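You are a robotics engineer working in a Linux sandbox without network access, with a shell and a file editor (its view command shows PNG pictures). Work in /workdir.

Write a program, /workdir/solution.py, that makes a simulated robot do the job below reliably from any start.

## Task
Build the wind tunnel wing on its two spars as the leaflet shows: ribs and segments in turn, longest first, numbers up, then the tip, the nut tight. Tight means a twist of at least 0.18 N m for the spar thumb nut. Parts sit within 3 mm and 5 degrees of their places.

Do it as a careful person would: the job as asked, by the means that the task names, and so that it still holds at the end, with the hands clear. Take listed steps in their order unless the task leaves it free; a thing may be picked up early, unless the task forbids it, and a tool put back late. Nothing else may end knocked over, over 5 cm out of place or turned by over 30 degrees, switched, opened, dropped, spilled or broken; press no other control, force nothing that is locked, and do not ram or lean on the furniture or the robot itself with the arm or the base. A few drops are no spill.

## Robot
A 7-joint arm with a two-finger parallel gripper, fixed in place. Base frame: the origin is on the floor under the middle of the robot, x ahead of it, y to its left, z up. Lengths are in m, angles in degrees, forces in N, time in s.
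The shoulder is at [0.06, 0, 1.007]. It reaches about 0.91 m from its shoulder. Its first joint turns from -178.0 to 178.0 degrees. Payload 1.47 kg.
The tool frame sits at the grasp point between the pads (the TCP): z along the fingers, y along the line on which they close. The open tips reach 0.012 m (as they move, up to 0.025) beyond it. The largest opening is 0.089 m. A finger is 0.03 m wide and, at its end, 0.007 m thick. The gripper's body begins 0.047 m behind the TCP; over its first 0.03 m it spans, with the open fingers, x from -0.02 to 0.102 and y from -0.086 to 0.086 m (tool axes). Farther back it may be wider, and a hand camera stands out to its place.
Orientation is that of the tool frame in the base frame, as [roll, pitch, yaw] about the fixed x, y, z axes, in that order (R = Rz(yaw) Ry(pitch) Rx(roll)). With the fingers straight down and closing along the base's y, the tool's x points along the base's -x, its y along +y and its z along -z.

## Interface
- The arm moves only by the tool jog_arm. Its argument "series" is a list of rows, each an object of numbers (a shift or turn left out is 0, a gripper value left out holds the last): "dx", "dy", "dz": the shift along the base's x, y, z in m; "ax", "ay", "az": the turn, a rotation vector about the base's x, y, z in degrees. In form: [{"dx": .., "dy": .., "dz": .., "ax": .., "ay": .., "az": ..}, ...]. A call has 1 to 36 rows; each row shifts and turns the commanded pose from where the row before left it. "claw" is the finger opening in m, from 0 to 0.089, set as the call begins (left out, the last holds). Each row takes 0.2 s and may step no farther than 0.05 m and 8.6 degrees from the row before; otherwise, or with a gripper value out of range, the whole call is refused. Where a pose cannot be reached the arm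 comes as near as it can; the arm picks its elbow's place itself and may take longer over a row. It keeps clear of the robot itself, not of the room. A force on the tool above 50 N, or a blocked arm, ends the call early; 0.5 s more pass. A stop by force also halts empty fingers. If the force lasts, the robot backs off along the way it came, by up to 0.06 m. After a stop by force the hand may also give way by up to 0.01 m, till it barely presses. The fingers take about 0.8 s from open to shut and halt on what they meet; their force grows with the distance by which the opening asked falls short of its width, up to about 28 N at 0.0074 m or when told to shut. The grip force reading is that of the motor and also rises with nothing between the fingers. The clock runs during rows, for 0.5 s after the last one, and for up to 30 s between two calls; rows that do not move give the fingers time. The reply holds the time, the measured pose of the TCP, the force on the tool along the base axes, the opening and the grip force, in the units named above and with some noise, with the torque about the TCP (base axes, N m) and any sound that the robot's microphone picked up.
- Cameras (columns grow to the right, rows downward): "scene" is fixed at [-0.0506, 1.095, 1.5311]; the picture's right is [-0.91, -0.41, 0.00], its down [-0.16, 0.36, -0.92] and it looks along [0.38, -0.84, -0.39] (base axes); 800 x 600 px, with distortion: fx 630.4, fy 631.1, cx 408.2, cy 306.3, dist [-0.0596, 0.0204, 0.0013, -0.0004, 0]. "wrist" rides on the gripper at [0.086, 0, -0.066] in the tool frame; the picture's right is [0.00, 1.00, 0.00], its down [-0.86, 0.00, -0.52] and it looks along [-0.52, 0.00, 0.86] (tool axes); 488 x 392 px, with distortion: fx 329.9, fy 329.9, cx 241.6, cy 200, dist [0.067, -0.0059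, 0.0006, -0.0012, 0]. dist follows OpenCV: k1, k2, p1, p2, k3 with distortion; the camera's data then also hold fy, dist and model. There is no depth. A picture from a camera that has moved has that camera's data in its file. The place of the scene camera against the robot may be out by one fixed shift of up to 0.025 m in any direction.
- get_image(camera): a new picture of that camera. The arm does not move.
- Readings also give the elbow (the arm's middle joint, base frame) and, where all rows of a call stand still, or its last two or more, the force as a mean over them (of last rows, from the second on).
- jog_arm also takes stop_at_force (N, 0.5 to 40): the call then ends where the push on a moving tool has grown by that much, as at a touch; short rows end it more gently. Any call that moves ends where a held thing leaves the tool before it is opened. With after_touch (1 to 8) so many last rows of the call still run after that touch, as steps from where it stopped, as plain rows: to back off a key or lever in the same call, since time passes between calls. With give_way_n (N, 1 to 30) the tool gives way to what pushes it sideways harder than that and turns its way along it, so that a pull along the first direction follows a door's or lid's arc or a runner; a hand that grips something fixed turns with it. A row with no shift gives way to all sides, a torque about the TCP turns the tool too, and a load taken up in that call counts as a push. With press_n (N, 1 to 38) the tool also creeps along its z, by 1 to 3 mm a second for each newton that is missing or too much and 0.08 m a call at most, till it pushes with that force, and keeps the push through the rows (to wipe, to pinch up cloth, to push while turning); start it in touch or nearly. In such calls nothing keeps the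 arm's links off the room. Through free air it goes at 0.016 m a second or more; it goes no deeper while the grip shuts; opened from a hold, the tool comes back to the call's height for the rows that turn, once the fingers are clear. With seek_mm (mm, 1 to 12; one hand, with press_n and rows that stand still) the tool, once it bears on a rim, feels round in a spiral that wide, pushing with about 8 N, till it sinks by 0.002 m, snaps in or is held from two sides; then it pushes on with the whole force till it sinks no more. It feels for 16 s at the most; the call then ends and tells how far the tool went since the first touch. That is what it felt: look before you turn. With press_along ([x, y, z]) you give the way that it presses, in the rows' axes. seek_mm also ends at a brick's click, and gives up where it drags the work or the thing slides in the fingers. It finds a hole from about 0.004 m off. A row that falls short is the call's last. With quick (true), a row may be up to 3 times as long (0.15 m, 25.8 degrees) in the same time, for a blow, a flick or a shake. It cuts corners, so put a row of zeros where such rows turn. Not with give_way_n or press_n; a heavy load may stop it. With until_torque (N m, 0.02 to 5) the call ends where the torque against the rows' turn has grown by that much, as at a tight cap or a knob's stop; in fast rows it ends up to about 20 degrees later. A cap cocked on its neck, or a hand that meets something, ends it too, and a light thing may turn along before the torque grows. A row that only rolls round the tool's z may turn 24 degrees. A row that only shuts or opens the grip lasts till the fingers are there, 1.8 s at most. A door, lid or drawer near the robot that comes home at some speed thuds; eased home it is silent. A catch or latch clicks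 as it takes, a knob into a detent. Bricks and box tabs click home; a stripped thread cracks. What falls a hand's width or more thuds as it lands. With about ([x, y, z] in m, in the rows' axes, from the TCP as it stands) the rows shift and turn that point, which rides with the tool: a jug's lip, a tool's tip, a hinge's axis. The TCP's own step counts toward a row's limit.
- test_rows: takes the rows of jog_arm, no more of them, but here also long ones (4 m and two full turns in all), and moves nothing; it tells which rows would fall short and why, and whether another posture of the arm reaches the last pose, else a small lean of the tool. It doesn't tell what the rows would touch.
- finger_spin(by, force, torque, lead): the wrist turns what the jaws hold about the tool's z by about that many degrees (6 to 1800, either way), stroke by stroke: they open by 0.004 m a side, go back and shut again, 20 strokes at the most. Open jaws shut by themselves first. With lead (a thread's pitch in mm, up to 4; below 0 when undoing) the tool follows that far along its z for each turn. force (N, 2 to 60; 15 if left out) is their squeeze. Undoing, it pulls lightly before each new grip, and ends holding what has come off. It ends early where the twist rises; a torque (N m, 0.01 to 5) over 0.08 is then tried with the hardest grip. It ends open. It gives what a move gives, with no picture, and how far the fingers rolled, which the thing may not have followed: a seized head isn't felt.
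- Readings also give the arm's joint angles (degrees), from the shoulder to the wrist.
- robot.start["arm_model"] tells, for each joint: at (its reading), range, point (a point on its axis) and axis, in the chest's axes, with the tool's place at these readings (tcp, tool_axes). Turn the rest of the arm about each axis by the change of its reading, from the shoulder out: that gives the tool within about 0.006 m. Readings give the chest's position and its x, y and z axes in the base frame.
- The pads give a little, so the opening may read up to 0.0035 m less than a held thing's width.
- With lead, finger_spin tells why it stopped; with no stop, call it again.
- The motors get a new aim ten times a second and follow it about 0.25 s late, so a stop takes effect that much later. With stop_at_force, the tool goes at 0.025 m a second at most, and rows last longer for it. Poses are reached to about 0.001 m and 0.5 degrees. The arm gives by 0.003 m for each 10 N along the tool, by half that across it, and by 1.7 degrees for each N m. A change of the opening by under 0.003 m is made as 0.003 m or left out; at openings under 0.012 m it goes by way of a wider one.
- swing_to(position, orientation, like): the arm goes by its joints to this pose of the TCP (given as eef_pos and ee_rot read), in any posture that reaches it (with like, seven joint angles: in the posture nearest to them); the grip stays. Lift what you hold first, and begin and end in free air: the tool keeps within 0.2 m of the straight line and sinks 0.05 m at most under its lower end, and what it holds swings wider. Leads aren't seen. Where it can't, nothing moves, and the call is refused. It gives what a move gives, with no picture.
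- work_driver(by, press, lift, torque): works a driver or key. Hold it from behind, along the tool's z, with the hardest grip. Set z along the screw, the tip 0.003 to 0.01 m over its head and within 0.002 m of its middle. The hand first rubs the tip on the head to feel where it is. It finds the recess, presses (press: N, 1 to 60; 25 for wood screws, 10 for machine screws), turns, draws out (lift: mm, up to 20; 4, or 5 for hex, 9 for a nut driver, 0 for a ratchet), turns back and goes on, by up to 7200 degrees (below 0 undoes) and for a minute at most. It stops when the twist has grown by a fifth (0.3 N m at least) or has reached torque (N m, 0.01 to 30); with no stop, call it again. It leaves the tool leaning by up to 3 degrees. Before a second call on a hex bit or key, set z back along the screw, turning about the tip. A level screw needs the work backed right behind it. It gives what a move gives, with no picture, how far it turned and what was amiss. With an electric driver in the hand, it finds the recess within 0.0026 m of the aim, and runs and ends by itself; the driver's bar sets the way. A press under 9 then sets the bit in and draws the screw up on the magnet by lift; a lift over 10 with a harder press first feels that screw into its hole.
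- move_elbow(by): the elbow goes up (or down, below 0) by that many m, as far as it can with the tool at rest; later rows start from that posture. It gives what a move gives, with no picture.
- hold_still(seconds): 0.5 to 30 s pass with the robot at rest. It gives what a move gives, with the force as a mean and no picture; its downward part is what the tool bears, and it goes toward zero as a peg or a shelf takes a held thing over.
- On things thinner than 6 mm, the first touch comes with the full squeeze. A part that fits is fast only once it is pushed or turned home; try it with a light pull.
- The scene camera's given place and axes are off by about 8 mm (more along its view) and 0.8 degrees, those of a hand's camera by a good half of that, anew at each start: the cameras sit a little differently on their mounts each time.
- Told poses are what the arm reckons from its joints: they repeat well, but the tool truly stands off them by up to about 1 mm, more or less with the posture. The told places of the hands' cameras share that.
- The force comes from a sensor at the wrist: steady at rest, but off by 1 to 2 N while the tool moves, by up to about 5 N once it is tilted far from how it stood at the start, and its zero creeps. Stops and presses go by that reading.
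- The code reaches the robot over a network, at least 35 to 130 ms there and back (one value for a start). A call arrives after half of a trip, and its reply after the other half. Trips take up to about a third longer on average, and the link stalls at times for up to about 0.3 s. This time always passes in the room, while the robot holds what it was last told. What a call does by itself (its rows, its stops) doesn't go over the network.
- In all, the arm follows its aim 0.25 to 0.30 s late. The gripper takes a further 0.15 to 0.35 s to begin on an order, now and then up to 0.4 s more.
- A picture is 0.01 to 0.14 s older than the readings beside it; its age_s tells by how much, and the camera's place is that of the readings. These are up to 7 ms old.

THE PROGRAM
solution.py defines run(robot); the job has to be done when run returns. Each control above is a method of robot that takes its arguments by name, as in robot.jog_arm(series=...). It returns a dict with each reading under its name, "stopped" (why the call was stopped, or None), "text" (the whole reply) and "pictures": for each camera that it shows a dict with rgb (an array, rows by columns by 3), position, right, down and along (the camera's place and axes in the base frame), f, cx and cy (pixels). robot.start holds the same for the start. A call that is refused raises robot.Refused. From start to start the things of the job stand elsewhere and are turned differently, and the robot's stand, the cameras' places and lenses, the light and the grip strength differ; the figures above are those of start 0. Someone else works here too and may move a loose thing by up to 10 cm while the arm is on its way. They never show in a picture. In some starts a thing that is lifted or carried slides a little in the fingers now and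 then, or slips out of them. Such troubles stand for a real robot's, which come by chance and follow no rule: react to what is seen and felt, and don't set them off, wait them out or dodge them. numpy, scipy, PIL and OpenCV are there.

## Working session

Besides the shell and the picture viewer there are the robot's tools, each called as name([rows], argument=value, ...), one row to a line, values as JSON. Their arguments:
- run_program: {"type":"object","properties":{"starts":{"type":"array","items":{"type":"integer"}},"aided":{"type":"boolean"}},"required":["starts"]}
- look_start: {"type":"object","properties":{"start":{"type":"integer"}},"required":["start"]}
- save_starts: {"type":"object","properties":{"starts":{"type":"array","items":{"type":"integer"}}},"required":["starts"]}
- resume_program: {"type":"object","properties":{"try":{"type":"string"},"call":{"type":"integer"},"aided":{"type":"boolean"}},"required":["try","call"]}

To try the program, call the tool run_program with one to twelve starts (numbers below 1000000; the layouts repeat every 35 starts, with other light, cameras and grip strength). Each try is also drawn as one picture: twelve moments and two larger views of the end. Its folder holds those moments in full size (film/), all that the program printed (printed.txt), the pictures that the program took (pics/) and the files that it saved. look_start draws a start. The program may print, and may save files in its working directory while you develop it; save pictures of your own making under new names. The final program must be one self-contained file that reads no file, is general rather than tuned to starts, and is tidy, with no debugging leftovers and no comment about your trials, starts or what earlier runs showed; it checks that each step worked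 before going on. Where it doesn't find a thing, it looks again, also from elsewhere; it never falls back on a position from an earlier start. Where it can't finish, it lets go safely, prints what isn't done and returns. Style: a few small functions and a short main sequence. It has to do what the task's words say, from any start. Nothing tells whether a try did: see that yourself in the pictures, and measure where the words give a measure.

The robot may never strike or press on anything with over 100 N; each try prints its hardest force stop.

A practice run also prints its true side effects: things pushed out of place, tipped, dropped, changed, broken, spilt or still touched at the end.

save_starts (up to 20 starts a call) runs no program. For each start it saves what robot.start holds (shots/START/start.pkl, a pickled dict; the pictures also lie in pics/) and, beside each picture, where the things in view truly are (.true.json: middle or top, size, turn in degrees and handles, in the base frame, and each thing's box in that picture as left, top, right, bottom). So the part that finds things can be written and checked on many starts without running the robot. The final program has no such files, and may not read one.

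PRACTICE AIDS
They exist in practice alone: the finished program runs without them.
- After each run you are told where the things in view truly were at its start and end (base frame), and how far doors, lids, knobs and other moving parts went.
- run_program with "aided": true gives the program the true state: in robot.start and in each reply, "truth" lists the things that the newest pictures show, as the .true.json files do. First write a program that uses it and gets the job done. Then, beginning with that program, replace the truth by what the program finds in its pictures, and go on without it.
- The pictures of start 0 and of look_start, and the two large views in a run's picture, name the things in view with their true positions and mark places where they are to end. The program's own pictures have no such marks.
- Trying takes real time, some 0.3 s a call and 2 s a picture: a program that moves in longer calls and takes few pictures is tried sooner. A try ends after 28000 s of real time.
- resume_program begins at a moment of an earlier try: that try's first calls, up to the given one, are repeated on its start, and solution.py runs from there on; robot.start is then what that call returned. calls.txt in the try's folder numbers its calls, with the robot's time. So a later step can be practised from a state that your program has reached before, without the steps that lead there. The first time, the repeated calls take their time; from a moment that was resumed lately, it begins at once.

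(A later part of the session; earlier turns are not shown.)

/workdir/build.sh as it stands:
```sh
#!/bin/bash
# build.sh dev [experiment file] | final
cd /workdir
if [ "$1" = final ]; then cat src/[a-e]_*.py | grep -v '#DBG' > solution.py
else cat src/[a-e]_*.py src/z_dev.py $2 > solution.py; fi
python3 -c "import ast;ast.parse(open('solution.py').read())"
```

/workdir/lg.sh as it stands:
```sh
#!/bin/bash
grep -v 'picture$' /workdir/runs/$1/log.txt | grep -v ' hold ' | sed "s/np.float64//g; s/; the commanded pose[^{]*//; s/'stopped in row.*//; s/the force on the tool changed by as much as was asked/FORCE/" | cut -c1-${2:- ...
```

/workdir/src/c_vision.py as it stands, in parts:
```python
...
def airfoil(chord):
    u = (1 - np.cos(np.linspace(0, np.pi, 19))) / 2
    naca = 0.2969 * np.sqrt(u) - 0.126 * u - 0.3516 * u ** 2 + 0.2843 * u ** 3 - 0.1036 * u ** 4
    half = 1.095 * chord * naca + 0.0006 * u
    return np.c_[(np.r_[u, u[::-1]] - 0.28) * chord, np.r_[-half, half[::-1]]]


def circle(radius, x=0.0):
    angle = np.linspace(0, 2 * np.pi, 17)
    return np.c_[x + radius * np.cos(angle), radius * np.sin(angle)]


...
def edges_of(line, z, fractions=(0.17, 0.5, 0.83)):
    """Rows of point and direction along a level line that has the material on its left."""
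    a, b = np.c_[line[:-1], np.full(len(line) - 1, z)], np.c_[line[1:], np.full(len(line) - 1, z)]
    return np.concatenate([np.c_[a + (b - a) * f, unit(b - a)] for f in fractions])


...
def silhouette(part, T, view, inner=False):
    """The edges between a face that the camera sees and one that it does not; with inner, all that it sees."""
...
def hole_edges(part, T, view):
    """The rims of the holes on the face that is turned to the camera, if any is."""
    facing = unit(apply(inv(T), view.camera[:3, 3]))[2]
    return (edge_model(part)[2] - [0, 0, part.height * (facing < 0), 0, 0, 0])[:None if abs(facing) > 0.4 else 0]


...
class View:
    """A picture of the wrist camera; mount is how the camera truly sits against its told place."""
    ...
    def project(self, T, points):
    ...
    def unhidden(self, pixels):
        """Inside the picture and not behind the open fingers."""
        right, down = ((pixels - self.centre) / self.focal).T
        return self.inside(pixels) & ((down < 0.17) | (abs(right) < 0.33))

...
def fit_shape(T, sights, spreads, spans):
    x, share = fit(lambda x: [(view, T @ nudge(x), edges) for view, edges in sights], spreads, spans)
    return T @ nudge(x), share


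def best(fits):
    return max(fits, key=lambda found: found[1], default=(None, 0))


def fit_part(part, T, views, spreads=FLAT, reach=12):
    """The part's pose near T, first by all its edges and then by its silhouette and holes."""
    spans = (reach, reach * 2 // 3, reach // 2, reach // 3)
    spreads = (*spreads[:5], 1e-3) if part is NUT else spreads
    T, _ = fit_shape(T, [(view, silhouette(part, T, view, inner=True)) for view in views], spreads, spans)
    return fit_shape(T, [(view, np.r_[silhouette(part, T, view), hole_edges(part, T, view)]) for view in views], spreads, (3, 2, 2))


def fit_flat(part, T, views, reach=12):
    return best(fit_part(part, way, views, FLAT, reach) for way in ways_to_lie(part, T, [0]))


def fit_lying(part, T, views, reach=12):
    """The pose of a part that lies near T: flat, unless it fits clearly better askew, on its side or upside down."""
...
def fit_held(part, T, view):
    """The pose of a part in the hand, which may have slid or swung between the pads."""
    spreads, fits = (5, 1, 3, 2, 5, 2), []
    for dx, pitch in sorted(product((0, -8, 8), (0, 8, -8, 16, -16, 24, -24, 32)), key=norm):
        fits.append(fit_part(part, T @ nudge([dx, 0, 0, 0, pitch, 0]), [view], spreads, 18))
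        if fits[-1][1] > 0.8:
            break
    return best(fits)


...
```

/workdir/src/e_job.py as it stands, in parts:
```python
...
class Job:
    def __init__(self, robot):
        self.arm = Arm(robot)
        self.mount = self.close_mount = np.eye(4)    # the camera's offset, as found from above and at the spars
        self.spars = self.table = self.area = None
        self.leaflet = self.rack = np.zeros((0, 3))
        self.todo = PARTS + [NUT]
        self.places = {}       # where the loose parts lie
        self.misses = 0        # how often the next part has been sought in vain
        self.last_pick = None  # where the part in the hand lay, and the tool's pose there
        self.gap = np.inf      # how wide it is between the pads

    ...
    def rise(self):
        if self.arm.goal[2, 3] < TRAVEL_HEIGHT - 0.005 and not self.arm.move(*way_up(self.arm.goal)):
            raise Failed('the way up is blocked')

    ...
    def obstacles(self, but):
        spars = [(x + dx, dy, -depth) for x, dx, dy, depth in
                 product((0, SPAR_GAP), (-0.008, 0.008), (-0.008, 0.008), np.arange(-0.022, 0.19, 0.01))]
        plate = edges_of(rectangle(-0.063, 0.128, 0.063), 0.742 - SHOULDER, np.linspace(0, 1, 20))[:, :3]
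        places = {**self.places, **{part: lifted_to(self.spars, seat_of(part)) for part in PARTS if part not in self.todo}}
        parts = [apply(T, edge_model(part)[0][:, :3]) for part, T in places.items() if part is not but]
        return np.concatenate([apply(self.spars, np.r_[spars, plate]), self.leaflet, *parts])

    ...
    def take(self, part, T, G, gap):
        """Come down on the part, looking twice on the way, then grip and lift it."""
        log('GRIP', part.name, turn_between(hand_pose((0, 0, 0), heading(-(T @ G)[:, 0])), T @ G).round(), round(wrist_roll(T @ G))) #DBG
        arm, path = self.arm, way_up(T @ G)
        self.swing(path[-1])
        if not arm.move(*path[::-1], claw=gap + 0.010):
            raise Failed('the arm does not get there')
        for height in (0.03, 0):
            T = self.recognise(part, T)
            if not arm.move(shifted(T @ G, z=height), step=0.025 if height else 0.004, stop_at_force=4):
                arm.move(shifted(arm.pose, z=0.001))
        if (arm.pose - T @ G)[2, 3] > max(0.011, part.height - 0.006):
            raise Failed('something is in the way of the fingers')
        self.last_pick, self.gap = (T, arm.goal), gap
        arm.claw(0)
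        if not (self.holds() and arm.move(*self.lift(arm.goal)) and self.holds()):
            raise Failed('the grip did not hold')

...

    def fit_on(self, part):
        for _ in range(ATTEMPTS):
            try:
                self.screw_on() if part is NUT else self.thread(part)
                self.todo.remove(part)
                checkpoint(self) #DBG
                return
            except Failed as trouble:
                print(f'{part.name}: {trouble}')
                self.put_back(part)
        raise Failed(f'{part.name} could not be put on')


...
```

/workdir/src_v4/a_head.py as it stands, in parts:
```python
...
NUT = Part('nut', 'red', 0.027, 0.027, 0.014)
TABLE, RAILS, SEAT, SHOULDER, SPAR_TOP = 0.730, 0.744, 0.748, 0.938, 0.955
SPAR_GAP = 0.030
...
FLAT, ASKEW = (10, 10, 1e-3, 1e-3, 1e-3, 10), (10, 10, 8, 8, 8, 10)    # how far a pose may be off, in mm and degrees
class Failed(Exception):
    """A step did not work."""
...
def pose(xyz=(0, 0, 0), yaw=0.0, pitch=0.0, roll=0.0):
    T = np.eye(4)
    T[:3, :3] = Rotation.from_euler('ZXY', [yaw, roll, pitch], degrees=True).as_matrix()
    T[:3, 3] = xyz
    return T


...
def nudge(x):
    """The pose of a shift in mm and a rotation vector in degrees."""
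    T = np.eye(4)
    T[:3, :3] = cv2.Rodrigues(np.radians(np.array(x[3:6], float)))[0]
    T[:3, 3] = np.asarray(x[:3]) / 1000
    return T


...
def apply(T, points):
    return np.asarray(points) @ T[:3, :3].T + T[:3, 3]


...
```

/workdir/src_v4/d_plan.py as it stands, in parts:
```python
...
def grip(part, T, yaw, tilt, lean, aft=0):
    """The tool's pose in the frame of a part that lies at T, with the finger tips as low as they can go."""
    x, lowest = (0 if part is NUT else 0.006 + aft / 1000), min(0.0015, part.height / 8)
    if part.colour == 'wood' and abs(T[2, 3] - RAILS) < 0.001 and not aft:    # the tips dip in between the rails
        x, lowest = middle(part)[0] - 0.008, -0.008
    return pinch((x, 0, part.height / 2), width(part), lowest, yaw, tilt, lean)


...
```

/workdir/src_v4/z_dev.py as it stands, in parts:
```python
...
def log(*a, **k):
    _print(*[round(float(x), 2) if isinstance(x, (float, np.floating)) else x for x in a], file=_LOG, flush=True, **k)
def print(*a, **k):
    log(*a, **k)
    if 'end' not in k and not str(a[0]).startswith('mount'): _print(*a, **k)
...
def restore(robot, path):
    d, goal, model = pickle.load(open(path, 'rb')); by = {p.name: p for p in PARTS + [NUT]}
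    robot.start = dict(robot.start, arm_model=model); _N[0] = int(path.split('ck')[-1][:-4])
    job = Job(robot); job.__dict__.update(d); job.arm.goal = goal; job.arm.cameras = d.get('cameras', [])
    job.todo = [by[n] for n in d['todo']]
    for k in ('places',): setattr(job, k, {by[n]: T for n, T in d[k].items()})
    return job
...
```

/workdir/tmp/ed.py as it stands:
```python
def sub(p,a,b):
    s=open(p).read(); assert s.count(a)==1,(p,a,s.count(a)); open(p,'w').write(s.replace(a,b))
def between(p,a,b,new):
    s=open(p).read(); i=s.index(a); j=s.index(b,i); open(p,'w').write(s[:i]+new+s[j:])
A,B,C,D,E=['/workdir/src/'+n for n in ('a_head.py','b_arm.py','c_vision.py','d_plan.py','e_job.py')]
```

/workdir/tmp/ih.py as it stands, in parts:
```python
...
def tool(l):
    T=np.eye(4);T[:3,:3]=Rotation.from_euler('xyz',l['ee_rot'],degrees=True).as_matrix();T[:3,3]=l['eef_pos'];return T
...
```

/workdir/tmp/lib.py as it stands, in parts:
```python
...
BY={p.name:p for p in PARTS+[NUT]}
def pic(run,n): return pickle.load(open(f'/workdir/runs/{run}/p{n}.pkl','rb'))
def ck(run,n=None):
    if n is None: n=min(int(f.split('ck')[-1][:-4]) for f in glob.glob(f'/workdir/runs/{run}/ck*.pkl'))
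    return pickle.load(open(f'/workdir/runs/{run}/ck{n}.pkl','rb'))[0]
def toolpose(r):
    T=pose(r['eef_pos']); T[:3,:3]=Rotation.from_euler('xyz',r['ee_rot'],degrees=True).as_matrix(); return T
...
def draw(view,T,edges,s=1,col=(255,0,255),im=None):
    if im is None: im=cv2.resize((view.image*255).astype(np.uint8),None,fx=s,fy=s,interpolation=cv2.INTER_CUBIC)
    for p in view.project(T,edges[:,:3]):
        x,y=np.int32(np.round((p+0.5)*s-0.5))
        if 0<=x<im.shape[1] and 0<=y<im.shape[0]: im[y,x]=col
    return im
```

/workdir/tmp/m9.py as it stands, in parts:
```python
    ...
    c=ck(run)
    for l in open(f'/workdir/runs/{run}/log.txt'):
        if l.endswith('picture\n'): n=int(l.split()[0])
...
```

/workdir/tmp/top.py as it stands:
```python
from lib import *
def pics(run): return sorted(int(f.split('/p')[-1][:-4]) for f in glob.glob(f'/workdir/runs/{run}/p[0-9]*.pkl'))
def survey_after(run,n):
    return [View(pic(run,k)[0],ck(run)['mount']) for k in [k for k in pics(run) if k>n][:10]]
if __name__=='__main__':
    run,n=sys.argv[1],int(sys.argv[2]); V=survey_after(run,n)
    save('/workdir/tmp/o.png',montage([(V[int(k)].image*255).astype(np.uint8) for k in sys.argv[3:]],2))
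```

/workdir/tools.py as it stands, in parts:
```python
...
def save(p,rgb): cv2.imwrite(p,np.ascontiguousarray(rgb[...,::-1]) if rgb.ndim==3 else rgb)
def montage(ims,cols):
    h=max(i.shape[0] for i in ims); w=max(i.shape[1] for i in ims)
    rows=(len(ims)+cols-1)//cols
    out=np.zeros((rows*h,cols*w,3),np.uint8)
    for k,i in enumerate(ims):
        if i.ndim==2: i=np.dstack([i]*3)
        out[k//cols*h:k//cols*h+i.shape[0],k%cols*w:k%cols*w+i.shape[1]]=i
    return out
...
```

View /workdir/tmp/o.png

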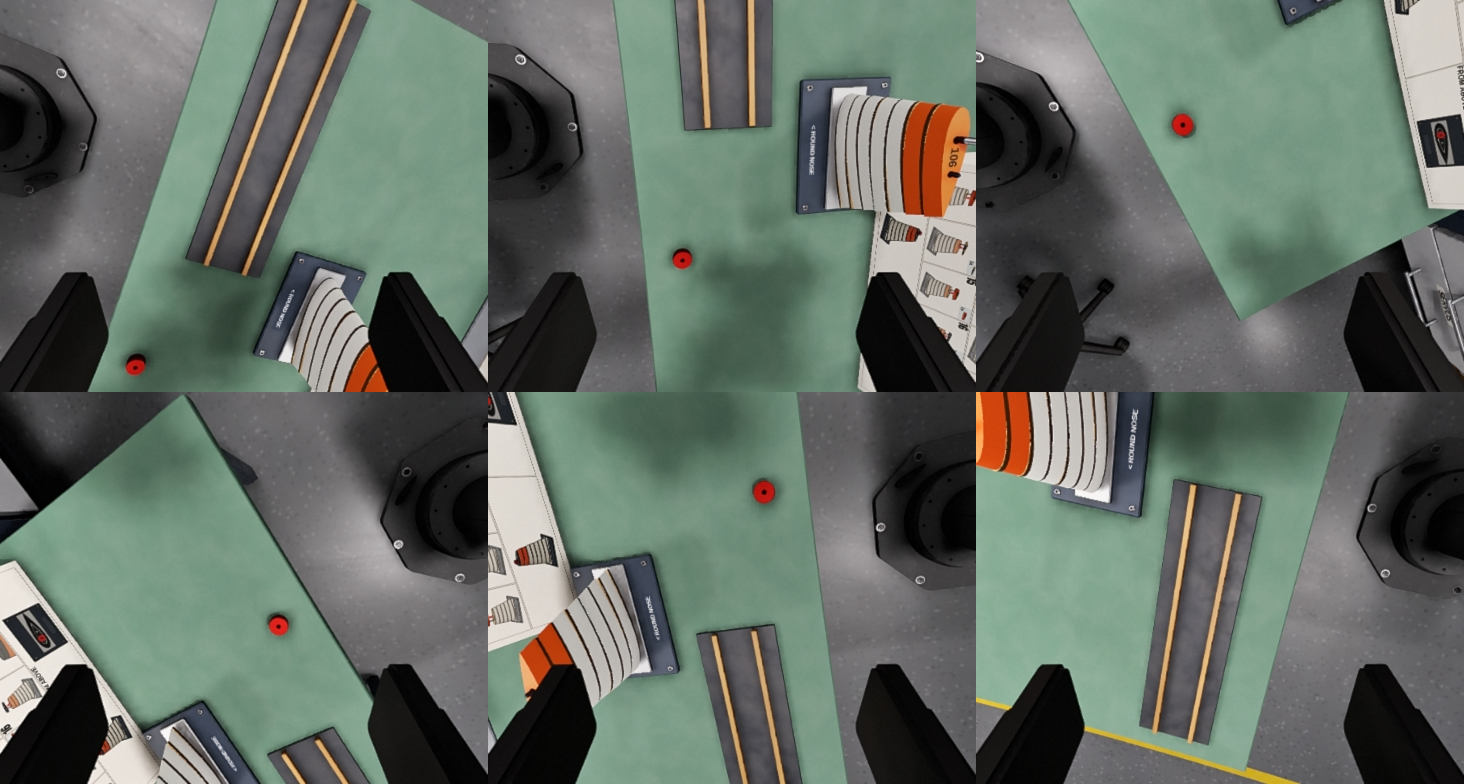

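```bash
cd /workdir/tmp && ls ../runs/035_start258/film ../runs/035_start258 | grep -v pkl | head -30; ../lg.sh 035_start258 400 | grep -a -E '^ *64[12] '; grep -a -E '^ *64[012] ' ../runs/035_start258/log.txt | cut -c150-600; python3 - <<'E'
from top import *
run='035_start258'
ks=[k for k in pics(run) if k>645]
c=ck(run); S=c['spars']; print(S[:3,3], len(ks))
ims=[]
for k in ks:
    V=View(pic(run,k)[0],c['mount']); p=V.project(np.eye(4),[[S[0,3]+0.05,S[1,3]-0.03,0.74]])[0]
    if V.unhidden(p[None])[0]:
        im=cv2.getRectSubPix((V.image*255).astype(np.uint8),(240,200),tuple(map(float,p))); ims.append(cv2.resize(im,None,fx=1.5,fy=1.5))
print(len(ims))
save('/workdir/tmp/o.png',montage(ims[:16],4))
E
```

```text
../runs/035_start258:
calls.txt
film
film.png
log.txt
pics
printed.txt
solution.py

../runs/035_start258/film:
00_0s.png
01_67s.png
02_120s.png
03_173s.png
04_242s.png
05_341s.png
06_533s.png
07_741s.png
08_916s.png
09_1076s.png
10_1333s.png
11_1531s.png
  641 jog_ 7 t 1167.2 [0.7151, -0.013, 1.0031] F [0.0, -0.5, 0.8] T [0.06, 0.0, 0.0] op 0.0 20.9 q [-12, 38, 18, 59, -12, 82, -85] stopped in row 6: the held thing left the tool{'heard': 'thud', 
  642 jog_ 3 t 1169.0 [0.715, -0.0128, 1.0031] F [-0.1, -0.1, 0.7] T [0.03, -0.01, 0.01] op 32.8 0.0 q [-12, 38, 18, 59, -12, 82, -85]  {'heard': 'thud'}

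the held thing left the tool; the commanded pose is now the measured one {'heard': 'thud', 'stopped in row 6': 'the held thing left the tool; the commanded pose is now the measured one'}
ud'}
[0.7508 0.014  0.938 ] 72
26
```

View /workdir/tmp/o.png

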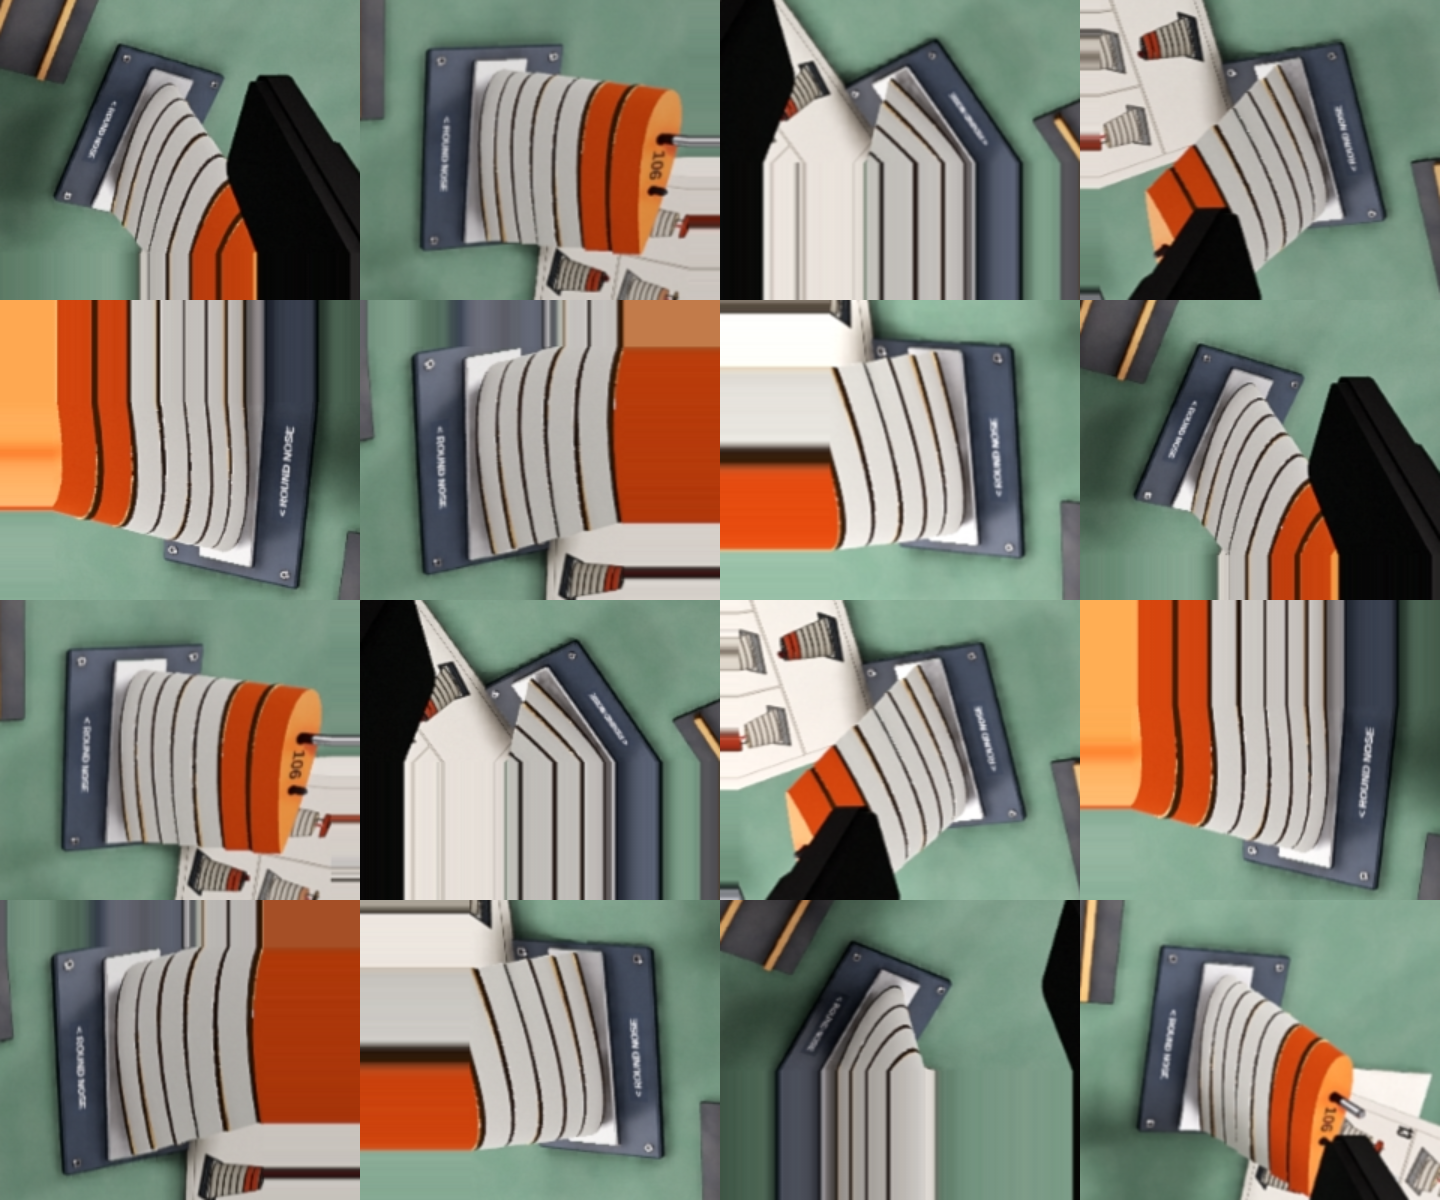

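```bash
cd /workdir/tmp && python3 - <<'E'
from top import *
from PIL import Image
a=[np.array(Image.open(f'/workdir/runs/035_start258/film/{n}.png').convert('RGB')) for n in ('09_1076s','11_1531s')]
print(a[0].shape)
save('/workdir/tmp/o.png',montage([cv2.resize(x[200:600,0:500],None,fx=1.6,fy=1.6,interpolation=cv2.INTER_CUBIC) for x in a],2))
E
```

```text
(400, 640, 3)
```

View /workdir/tmp/o.png

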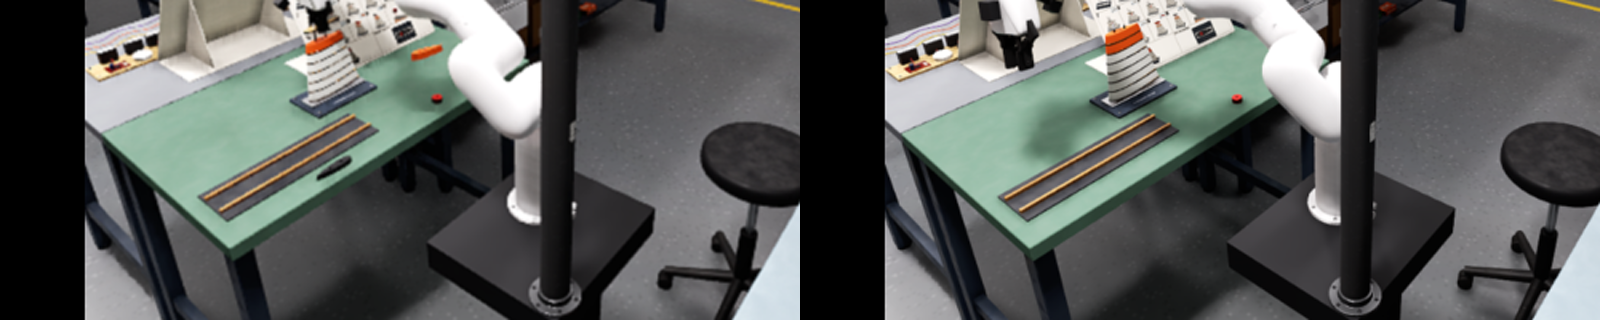

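```bash
cd /workdir/tmp && cat > heldview.py <<'E'
from top import *
import re
def helds(run):
    n=None;out=[]
    for l in open(f'/workdir/runs/{run}/log.txt'):
        if l.endswith('picture\n'): n=int(l.split()[0])
        if l.startswith('held '):
            w=l.split(); out.append((n,BY[w[1] if w[1] in BY else w[1]+' '+w[2]],float(w[-1]),l.strip()))
    return out
if __name__=='__main__':
    for r in sorted(glob.glob('/workdir/runs/0[23][4-9]*')):
        r=r.split('/')[-1]
        print(r,' '.join(f'{p.name.replace("segment ","s").replace("rib ","r")}@{n}:{s:.2f}' for n,p,s,l in helds(r) if s<0.8))
E
python3 heldview.py; python3 - <<'E'
import sys; sys.path.insert(0,'/workdir/tmp')
from heldview import *
run='035_start258'; c=ck(run); ims=[]
for n,p,s,l in helds(run):
    if p.name=='segment 124':
        P,r=pic(run,n); V=View(P,c['close_mount']); tool=toolpose(r)
        G=grip(p,pose((0,0,TABLE)),0,0,0)
        fits=[fit_held(p,tool@inv(grip(p,pose((0,0,TABLE)),y,0,0)),V) for y in (0,180)]
        T,sh=best(fits); print(n,l,sh,[f[1] for f in fits])
        ims.append(draw(V,T,np.r_[silhouette(p,T,V),hole_edges(p,T,V)],2)[:, 238:738])
save('/workdir/tmp/o.png',montage(ims[1:],3))
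E
```

```text
024_start105 r142@280:0.74 r124@393:0.68
024_start134 
024_start136 r133@238:0.76 r124@298:0.77
025_start0 
026_start29 
027_start141 
027_start154 
027_start162 r124@310:0.73 s124@338:0.72 r115@369:0.71 nut@610:0.75
027_start164 tip@721:0.77 nut@748:0.75
027_start169 
027_start170 nut@509:0.65
028_start29 
029_start210 r124@362:0.77 nut@593:0.76
029_start211 s124@440:0.65 nut@748:0.76
029_start213 r124@298:0.74 nut@501:0.75
029_start214 r160@66:0.75 r151@123:0.72 r142@180:0.72 r133@237:0.71 r124@330:0.74 r115@390:0.69 r106@493:0.79 tip@552:0.64 nut@583:0.63
029_start215 
029_start218 r160@66:0.75 r142@286:0.77 r133@346:0.73 r124@405:0.75 r115@465:0.75 r106@574:0.72 tip@643:0.79 nut@680:0.79
029_start224 nut@536:0.73
029_start226 tip@590:0.76 nut@656:0.79
029_start241 r160@66:0.79
029_start243 s124@374:0.76 nut@545:0.75
034_start215 s115@514:0.79
035_start251 r160@66:0.79 r124@307:0.78 tip@670:0.71 nut@700:0.76
035_start252 
035_start254 s124@335:0.59 nut@526:0.77
035_start255 
035_start256 tip@616:0.78 nut@643:0.74
035_start257 tip@531:0.77 nut@558:0.77
035_start258 r124@320:0.79 s124@352:0.61 s124@391:0.61 s124@430:0.58
035_start260 r160@66:0.77 r142@182:0.79 r133@239:0.70 r124@296:0.69 r115@352:0.74 tip@466:0.79 nut@493:0.74
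352 held segment 124 [-2.7 -0.1 -2.2] [-0.3 -4.   0.4] 0.61 0.6067035257743073 [np.float64(0.37735662163438727), np.float64(0.6067035257743073)]
391 held segment 124 [-2.6 -0.2 -0.3] [-0.3 -3.7  1.1] 0.61 0.719646957763077 [np.float64(0.37889397882712933), np.float64(0.719646957763077)]
430 held segment 124 [-2.3 -0.2  0.4] [-0.6 -4.6  1. ] 0.58 0.6433304772575195 [np.float64(0.3660707673762293), np.float64(0.6433304772575195)]
480 held segment 124 [-0.6  0.2  0.2] [ 0.2  0.4 -0.1] 0.93 0.9341847151729632 [np.float64(0.9341847151729632), np.float64(0.2958460560347745)]
```

View /workdir/tmp/o.png

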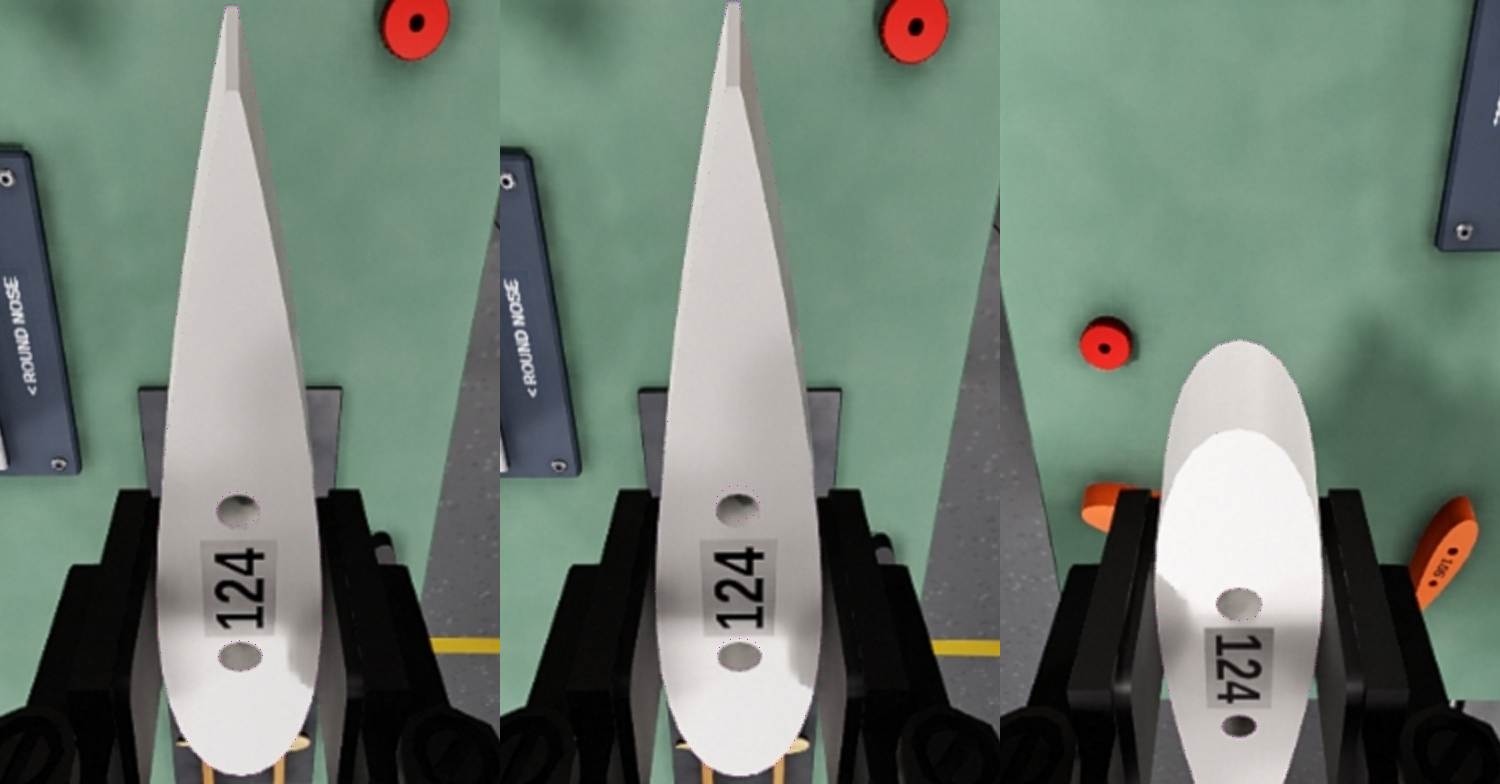

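```bash
cd /workdir/tmp && cat > shape2.py <<'E'
from heldview import *
import collections
def model(part,x):
    dc,dt,dw,dh,dr=np.array(x)/1000
    def af(c): 
        a=airfoil(c); a[:,1]*=1+dw/(0.22*c); a[:,0]+=dh; return a
    holes=[circle(0.0035+dr),circle(0.003+dr,SPAR_GAP)]
    return edges_of(af(part.chord+dc),0),edges_of(af(part.top_chord+dt),part.height),np.concatenate([edges_of(h[::-1],part.height,[0]) for h in holes])
res=collections.defaultdict(list)
for r in sorted(glob.glob('/workdir/runs/03[5]*')+glob.glob('/workdir/runs/029*')):
    r=r.split('/')[-1]; c=ck(r)
    for n,p,s,l in helds(r):
        if p.colour in ('wood','red'): continue
        P,q=pic(r,n); V=View(P,c.get('close_mount',c['mount'])); tool=toolpose(q)
        G=[grip(p,pose((0,0,TABLE)),y,0,0) for y in (0,180)]
        fits=[fit_part(p,tool@inv(g),[V],(1,1,1,.5,.5,.5),12) for g in G]
        k=int(fits[1][1]>fits[0][1])
        res[p.name,k].append((round(fits[k][1],2),s))
for k in sorted(res): print(k,len(res[k]),np.round(np.mean(res[k],0),2),np.round(np.min(res[k],0),2))
E
python3 shape2.py
```

```text
('segment 106', 0) 14 [0.73 0.92] [0.19 0.84]
('segment 106', 1) 2 [0.55 0.92] [0.22 0.89]
('segment 115', 0) 18 [0.92 0.93] [0.81 0.86]
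('segment 115', 1) 1 [0.91 0.91] [0.91 0.91]
('segment 124', 0) 12 [0.94 0.94] [0.88 0.88]
('segment 124', 1) 10 [0.86 0.74] [0.78 0.58]
('segment 133', 0) 17 [0.8  0.95] [0.25 0.89]
('segment 133', 1) 1 [0.17 0.96] [0.17 0.96]
('segment 142', 0) 17 [0.9  0.94] [0.32 0.89]
('segment 142', 1) 1 [0.89 0.89] [0.89 0.89]
('segment 151', 0) 16 [0.87 0.93] [0.3  0.88]
('segment 151', 1) 2 [0.56 0.86] [0.29 0.83]
('segment 160', 0) 12 [0.93 0.93] [0.87 0.87]
('segment 160', 1) 6 [0.87 0.87] [0.83 0.84]
('tip', 0) 8 [0.8  0.86] [0.26 0.79]
('tip', 1) 7 [0.76 0.76] [0.63 0.64]
```

```bash
cd /workdir/tmp && sed -i "s/    if np.abs(\[float/    if g is None or np.abs([float/" held3.py && python3 held3.py
```

```text
252 [0.823 0.841 0.833 0.826 0.825] [27 14 17 22 20]
start210 431 rib 115 0 0.89 [0.89 0.89 0.89 0.55 0.41] [0.  0.  0.1 3.5 8. ]
start210 492 rib 106 0 0.88 [0.88 0.88 0.88 0.62 0.88] [0.1 0.  0.  2.  0.2]
start211 440 segment 124 1 0.65 [0.52 0.91 0.92 0.51 0.92] [2.5 0.  0.  1.4 0. ]
start211 478 segment 124 1 0.92 [0.44 0.54 0.92 0.46 0.92] [3.1 3.2 0.  1.8 0. ]
start211 748 nut 0 0.76 [0.31 0.35 0.26 0.26 0.26] [ 8.4  0.  22.4 21.6 22.8]
start213 298 rib 124 1 0.74 [0.62 0.76 0.76 0.76 0.76] [2. 0. 0. 0. 0.]
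start213 501 nut 1 0.75 [0.25 0.28 0.28 0.25 0.29] [2.3 8.1 0.4 5.1 0. ]
start214 152 segment 151 0 0.88 [0.88 0.88 0.47 0.87 0.48] [0.  0.  3.6 0.  4. ]
start214 237 rib 133 1 0.71 [0.71 0.71 0.52 0.71 0.52] [0.  0.  1.7 0.  1.7]
start214 390 rib 115 1 0.69 [0.67 0.7  0.69 0.69 0.69] [1.5 0.  0.  0.  0. ]
start214 493 rib 106 1 0.79 [0.38 0.32 0.36 0.33 0.32] [0.  9.  4.5 3.9 9.9]
start214 552 tip 1 0.64 [0.46 0.63 0.63 0.48 0.63] [3.1 0.  0.  3.2 0.1]
start215 333 segment 124 1 0.91 [0.45 0.91 0.91 0.56 0.91] [3.6 0.  0.  1.6 0. ]
start218 66 rib 160 1 0.75 [0.59 0.75 0.76 0.75 0.75] [1. 0. 0. 0. 0.]
start218 258 segment 151 1 0.83 [0.32 0.27 0.3  0.29 0.29] [0.  3.4 4.2 2.  3.2]
start218 315 segment 142 0 0.92 [0.92 0.92 0.92 0.92 0.5 ] [0.  0.  0.  0.  2.9]
start218 346 rib 133 1 0.73 [0.73 0.73 0.49 0.61 0.5 ] [0.  0.  4.3 0.1 4.3]
start218 680 nut 0 0.79 [0.27 0.33 0.26 0.27 0.27] [17.2  0.  18.3 18.1 18.9]
start224 195 segment 151 0 0.91 [0.91 0.37 0.37 0.39 0.22] [ 0.   8.3 14.5 16.7 17.8]
start226 308 rib 124 1 0.81 [0.6  0.6  0.8  0.81 0.8 ] [1.2 2.1 0.  0.  0. ]
start243 259 segment 142 0 0.96 [0.29 0.3  0.31 0.38 0.24] [3.8 4.3 3.  0.  6. ]
start243 374 segment 124 1 0.76 [0.44 0.54 0.89 0.67 0.89] [3.3 7.3 0.  0.4 0. ]
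start243 518 tip 1 0.83 [0.5  0.83 0.83 0.83 0.83] [3.4 0.  0.  0.  0. ]
start251 642 segment 106 1 0.89 [0.53 0.88 0.88 0.88 0.88] [3.4 0.  0.  0.  0. ]
start251 670 tip 1 0.71 [0.46 0.72 0.71 0.48 0.71] [3.3 0.  0.  5.2 0. ]
start251 700 nut 0 0.76 [0.25 0.22 0.24 0.25 0.2 ] [0.  1.8 1.6 0.7 2.3]
start252 66 rib 160 0 0.9 [0.9  0.9  0.43 0.9  0.36] [0.  0.  1.7 0.  3.3]
start254 335 segment 124 1 0.59 [0.47 0.54 0.92 0.47 0.92] [1.6 4.6 0.  1.2 0. ]
start255 143 segment 160 0 0.94 [0.94 0.94 0.3  0.94 0.25] [0.  0.  7.5 0.  8.5]
start255 852 rib 106 0 0.91 [0.9  0.91 0.31 0.48 0.2 ] [0.  0.  6.4 2.2 6.1]
start255 911 tip 1 0.84 [0.48 0.84 0.84 0.57 0.84] [3.3 0.  0.  2.6 0. ]
start256 162 rib 151 0 0.85 [0.85 0.82 0.37 0.49 0.18] [0.  0.1 3.5 2.4 8.4]
start256 554 rib 106 0 0.89 [0.89 0.89 0.89 0.89 0.43] [0.  0.  0.  0.  1.8]
start256 616 tip 1 0.78 [0.48 0.8  0.8  0.48 0.8 ] [2.9 0.  0.  2.8 0. ]
start257 469 rib 106 0 0.86 [0.5  0.86 0.32 0.29 0.32] [2.4 0.  0.4 0.4 0.6]
start257 531 tip 1 0.77 [0.5  0.77 0.77 0.56 0.77] [3.2 0.  0.  3.9 0. ]
start257 558 nut 0 0.77 [0.26 0.32 0.22 0.25 0.24] [23.   0.  19.2 22.8 21.5]
start258 352 segment 124 1 0.61 [0.47 0.79 0.84 0.48 0.84] [3.3 0.1 0.  2.4 0. ]
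start258 391 segment 124 1 0.61 [0.52 0.6  0.86 0.86 0.85] [1.9 2.  0.  0.  0. ]
start258 430 segment 124 1 0.58 [0.51 0.58 0.84 0.84 0.84] [2.  2.2 0.  0.  0. ]
start258 543 segment 115 1 0.91 [0.5  0.91 0.91 0.91 0.91] [1.8 0.  0.  0.  0. ]
start260 352 rib 115 1 0.74 [0.67 0.73 0.73 0.67 0.67] [2. 0. 0. 2. 1.]
start260 493 nut 1 0.74 [0.2  0.22 0.21 0.26 0.21] [0.6 6.3 2.2 0.  0.7]
```

```bash
cd /workdir && python3 - <<'E'
import sys; sys.path.insert(0,'tmp')
from ed import *
between(C, "def fit_part(", "def fit_flat(", '''def fit_part(part, T, views, spreads=FLAT, reach=12):
    """The part's pose near T by its silhouette and holes, sought with and without the help of its inner edges."""
    def sights(T):
        return [(view, np.r_[silhouette(part, T, view), hole_edges(part, T, view)]) for view in views]

    spans = (reach, reach * 2 // 3, reach // 2, reach // 3)
    spreads = (*spreads[:5], 1e-3) if part is NUT else spreads
    rough = [fit_shape(T, edges, spreads, spans)[0]
             for edges in (sights(T), [(view, silhouette(part, T, view, inner=True)) for view in views])]
    return best(fit_shape(T, sights(T), spreads, (3, 2, 2)) for T in rough)


''')
sub(C, """        fits.append(fit_part(part, T @ nudge([dx, 0, 0, 0, pitch, 0]), [view], spreads, 18))
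        if fits[-1][1] > 0.8:
""", """        fits += [fit_part(part, T @ nudge([dx, 0, 0, 0, pitch, 0]), [view], spreads, reach) for reach in (9, 18)]
        if best(fits)[1] > 0.8:
""")
sub(E, """        self.leaflet = self.rack = np.zeros((0, 3))
""", """        self.leaflet = self.rack = np.zeros((0, 3))
        self.felt = []         # points that the fingers ran into on their way down to the next part
""")
sub(E, "self.leaflet, *parts])", "self.leaflet, *parts, *self.felt])")
sub(E, """            raise Failed('something is in the way of the fingers')
""", """            self.felt.append(apply(arm.pose, list(product([0], (-gap / 2 - 0.008, gap / 2 + 0.008), (0.012, 0.018, 0.024)))))
            raise Failed('something is in the way of the fingers')
""")
sub(E, """    def fit_on(self, part):
""", """    def fit_on(self, part):
        self.felt = []
""")
E
grep -a CHECKPOINT runs/035_start252/log.txt | tail -3; cat tmp/x_beside.py | head -30; ./lg.sh 035_start252 200 | awk '$1>=765 && $1<=790'
```

```text
CHECKPOINT 755
CHECKPOINT 786
CHECKPOINT 817

def experiment(robot):
    job = restore(robot, '/workdir/runs/029_start215/ck377.pkl')
    job.close_mount = job.mount; job.mount = pickle.load(open('/workdir/runs/031_start215/ck51.pkl', 'rb'))[0]['mount']
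    job.area = pickle.load(open('/workdir/runs/031_start215/ck51.pkl', 'rb'))[0]['area']
    job.arm.goal = job.arm.pose; job.places.pop(job.todo[0], None)
    for part in job.todo[:1]: job.fit_on(part)
    job.rise()
  765 jog_ 3 t 1306.2 [0.5208, 0.3401, 0.7611] F [1.1, -0.3, 0.2] T [0.05, 0.16, 0.02] op 23.2 28.3 q [34, 36, 2, 103, -2, 41, -148]  
  767 jog_ 5 t 1308.8 [0.5204, 0.3393, 0.8406] F [1.2, -0.2, 0.2] T [0.04, 0.17, 0.01] op 23.2 27.9 q [33, 27, 4, 102, -2, 51, -148]  
  768 jog_ 29 t 1315.2 [0.5366, -0.095, 0.994] F [0.9, -0.2, 0.1] T [0.04, 0.13, 0.02] op 23.2 28.3 q [14, 2, -26, 110, 1, 68, -102]  
  771 jog_ 9 t 1318.6 [0.7013, -0.0003, 0.9952] F [1.2, -0.3, 0.5] T [0.05, 0.17, 0.0] op 23.2 28.1 q [14, 37, -20, 63, 7, 81, -93]  
  772 jog_ 4 t 1320.0 [0.7014, -0.0001, 0.9747] F [1.1, -0.3, 0.3] T [0.06, 0.15, 0.0] op 23.2 27.8 q [16, 37, -22, 66, 9, 78, -94]  
  774 jog_ 8 t 1323.2 [0.7014, -0.0002, 0.9634] F [1.0, -0.1, 0.3] T [0.02, 0.14, 0.0] op 23.2 27.7 q [16, 37, -22, 68, 9, 76, -94]  
  776 jog_ 11 t 1326.1 [0.7017, -0.0006, 0.9568] F [0.9, -0.2, 0.9] T [0.04, 0.17, 0.0] op 23.2 28.2 q [16, 37, -22, 69, 9, 75, -94] stopped in row 7: FORCE{
  778 jog_ 34 t 1334.6 [0.7017, -0.0004, 0.9553] F [1.1, -1.0, -0.1] T [0.02, 0.12, 0.0] op 23.2 28.0 q [15, 37, -21, 69, 8, 75, -94]  
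  779 jog_ 5 t 1336.1 [0.7015, -0.0002, 0.9479] F [1.2, -0.4, 0.1] T [0.03, 0.18, -0.01] op 23.2 27.4 q [15, 37, -21, 70, 8, 74, -94]  
  781 jog_ 4 t 1338.5 [0.7017, -0.0007, 0.9346] F [1.2, -0.2, 0.3] T [0.04, 0.17, 0.0] op 23.2 28.0 q [16, 38, -21, 72, 8, 72, -94]  
  782 jog_ 3 t 1340.1 [0.7016, -0.0007, 0.9346] F [1.2, -0.3, 0.3] T [0.05, 0.18, 0.0] op 35.3 0.0 q [16, 37, -21, 73, 8, 71, -94]  
  784 jog_ 3 t 1342.3 [0.7011, 0.0001, 0.9935] F [1.2, -0.2, -0.4] T [0.04, 0.17, 0.0] op 35.3 0.1 q [14, 37, -20, 64, 8, 81, -94]  
  787 jog_ 3 t 1344.8 [0.7015, 0.0, 1.0497] F [1.0, -0.2, 0.3] T [0.05, 0.15, -0.01] op 35.3 0.0 q [12, 40, -20, 49, 8, 92, -94]  
  788 swin 0 t 1348.9 [0.6389, -0.2993, 1.0502] F [1.2, -0.2, 0.2] T [0.03, 0.17, 0.0] op 35.3 0.0 q [-23, 42, -4, 43, -3, 94, 78]  
  789 jog_ 13 t 1352.1 [0.6962, -0.3293, 0.8387] F [1.1, 0.5, 0.4] T [-0.06, 0.16, -0.01] op 32.3 0.1 q [-25, 62, -1, 43, -5, 74, 81]  
```

```bash
cd /workdir && cat > res.sh <<'E'
#!/bin/bash
# res.sh run call [n parts] : build a program that goes on from that checkpoint
cat > /workdir/tmp/x_res.py <<P

def experiment(robot):
    job = restore(robot, '/workdir/runs/$1/ck$2.pkl')
    for part in job.todo[:${3:-99}]: job.fit_on(part)
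    job.rise()
P
/workdir/build.sh dev /workdir/tmp/x_res.py
E
chmod +x res.sh; ./res.sh 035_start252 817
```

```text
(no output)
```

resume_program(try="035_start252", call=817)

```text
start 252: the program ran to its end; ended at 1847 s after 333 calls; force stops 0; side effects: none; picture: runs/036_start252/film.png
truly, at the start (base frame, m): first wing rib middle [0.534, 0.281, 0.746], turned 6.0 degrees; first wing segment middle [0.528, -0.142, 0.74], turned 2.0 degrees; second wing rib middle [0.521, 0.399, 0.746], turned 6.0 degrees; second wing segment middle [0.518, -0.372, 0.741], turned -2.0 degrees; third wing rib middle [0.554, 0.106, 0.746], turned 6.0 degrees; third wing segment middle [0.539, -0.22, 0.74], turned 15.0 degrees; fourth wing rib middle [0.541, 0.223, 0.746], turned 6.0 degrees; fifth wing rib middle [0.56, 0.047, 0.746], turned 6.0 degrees; fifth wing segment middle [0.536, -0.078, 0.741], turned -2.0 degrees; sixth wing rib middle [0.547, 0.164, 0.746], turned 6.0 degrees; sixth wing segment middle [0.543, -0.292, 0.74], turned -5.0 degrees; seventh wing rib middle [0.528, 0.34, 0.746], turned 6.0 degrees; seventh wing segment middle [0.698, -0.316, 0.74], turned 75.0 degrees; wing tip middle [0.532, -0.024, 0.736], turned -1.0 degrees; spar thumb nut middle [0.679, -0.202, 0.737], turned -16.0 degrees; rib board middle [0.541, 0.223, 0.737], turned -84.0 degrees
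truly, at the end (base frame, m): first wing rib middle [0.701, -0.02, 0.75], turned -91.0 degrees; first wing segment middle [0.702, -0.021, 0.763], turned -89.0 degrees; second wing segment middle [0.702, -0.018, 0.789], turned -89.0 degrees; third wing segment middle [0.702, -0.016, 0.815], turned -89.0 degrees; fourth wing segment middle [0.701, -0.014, 0.841], turned -90.0 degrees; fifth wing segment middle [0.701, -0.012, 0.866], turned -90.0 degrees; sixth wing segment middle [0.701, -0.01, 0.892], turned -90.0 degrees; seventh wing segment middle [0.701, -0.009, 0.918], turned -90.0 degrees; wing tip middle [0.536, 0.006, 0.736], turned -4.0 degrees; spar thumb nut middle [0.679, -0.202, 0.737], turned -16.0 degrees; rib board middle [0.543, 0.223, 0.737], turned -83.0 degrees
tip: something is in the way of the fingers
tip: something is in the way of the fingers
tip: the grip did not hold
tip: the grip did not hold
tip: the grip did not hold
tip: the grip did not hold
tip: the grip did not hold
tip: the grip did not hold
Traceback (most recent call last):
  File "solution.py", line 1122, in run
    (globals().get('experiment') or _run)(Spy(robot))
    ~~~~~~~~~~~~~~~~~~~~~~~~~~~~~~~~~~~~~^^^^^^^^^^^^
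  File "solution.py", line 1128, in experiment
    for part in job.todo[:99]: job.fit_on(part)
                               ~~~~~~~~~~^^^^^^
  File "solution.py", line 1070, in fit_on
    raise Failed(f'{part.name} could not be put on')
<run_path>.Failed: tip could not be put on
```

```bash
cd /workdir && ./ev.sh 036_start252 | cut -c1-300; ./lg.sh 036_start252 150 | grep -a -v swin | awk '/^GRIP/{n++} n>=2 && n<=4' | sed 's/ q \[.*\]//' | head -50
```

```text
tip 5|s0.85|s0.67|tip: something is in the way of the fingers <survey>
tip [0 6 -0] 5|s0.87|s0.79|tip: something is in the way of the fingers <survey>
tip [0 6 0] 5|s0.87|s0.84|tip: the grip did not hold <survey>
tip [0 6 0] 5|s0.87|s0.83|tip: the grip did not hold <survey>
tip [0 6 0] 4|s0.87|s0.83|tip: the grip did not hold <survey>
tip [0 6 0] 4|s0.86|s0.81|tip: the grip did not hold <survey>
tip [0 6 0] 4|s0.88|s0.82|tip: the grip did not hold <survey>
tip [0 6 -0] 4|s0.88|s0.84|tip: the grip did not hold|Traceback (most recent call last):|<run_path>.Failed: tip could not be put on
```

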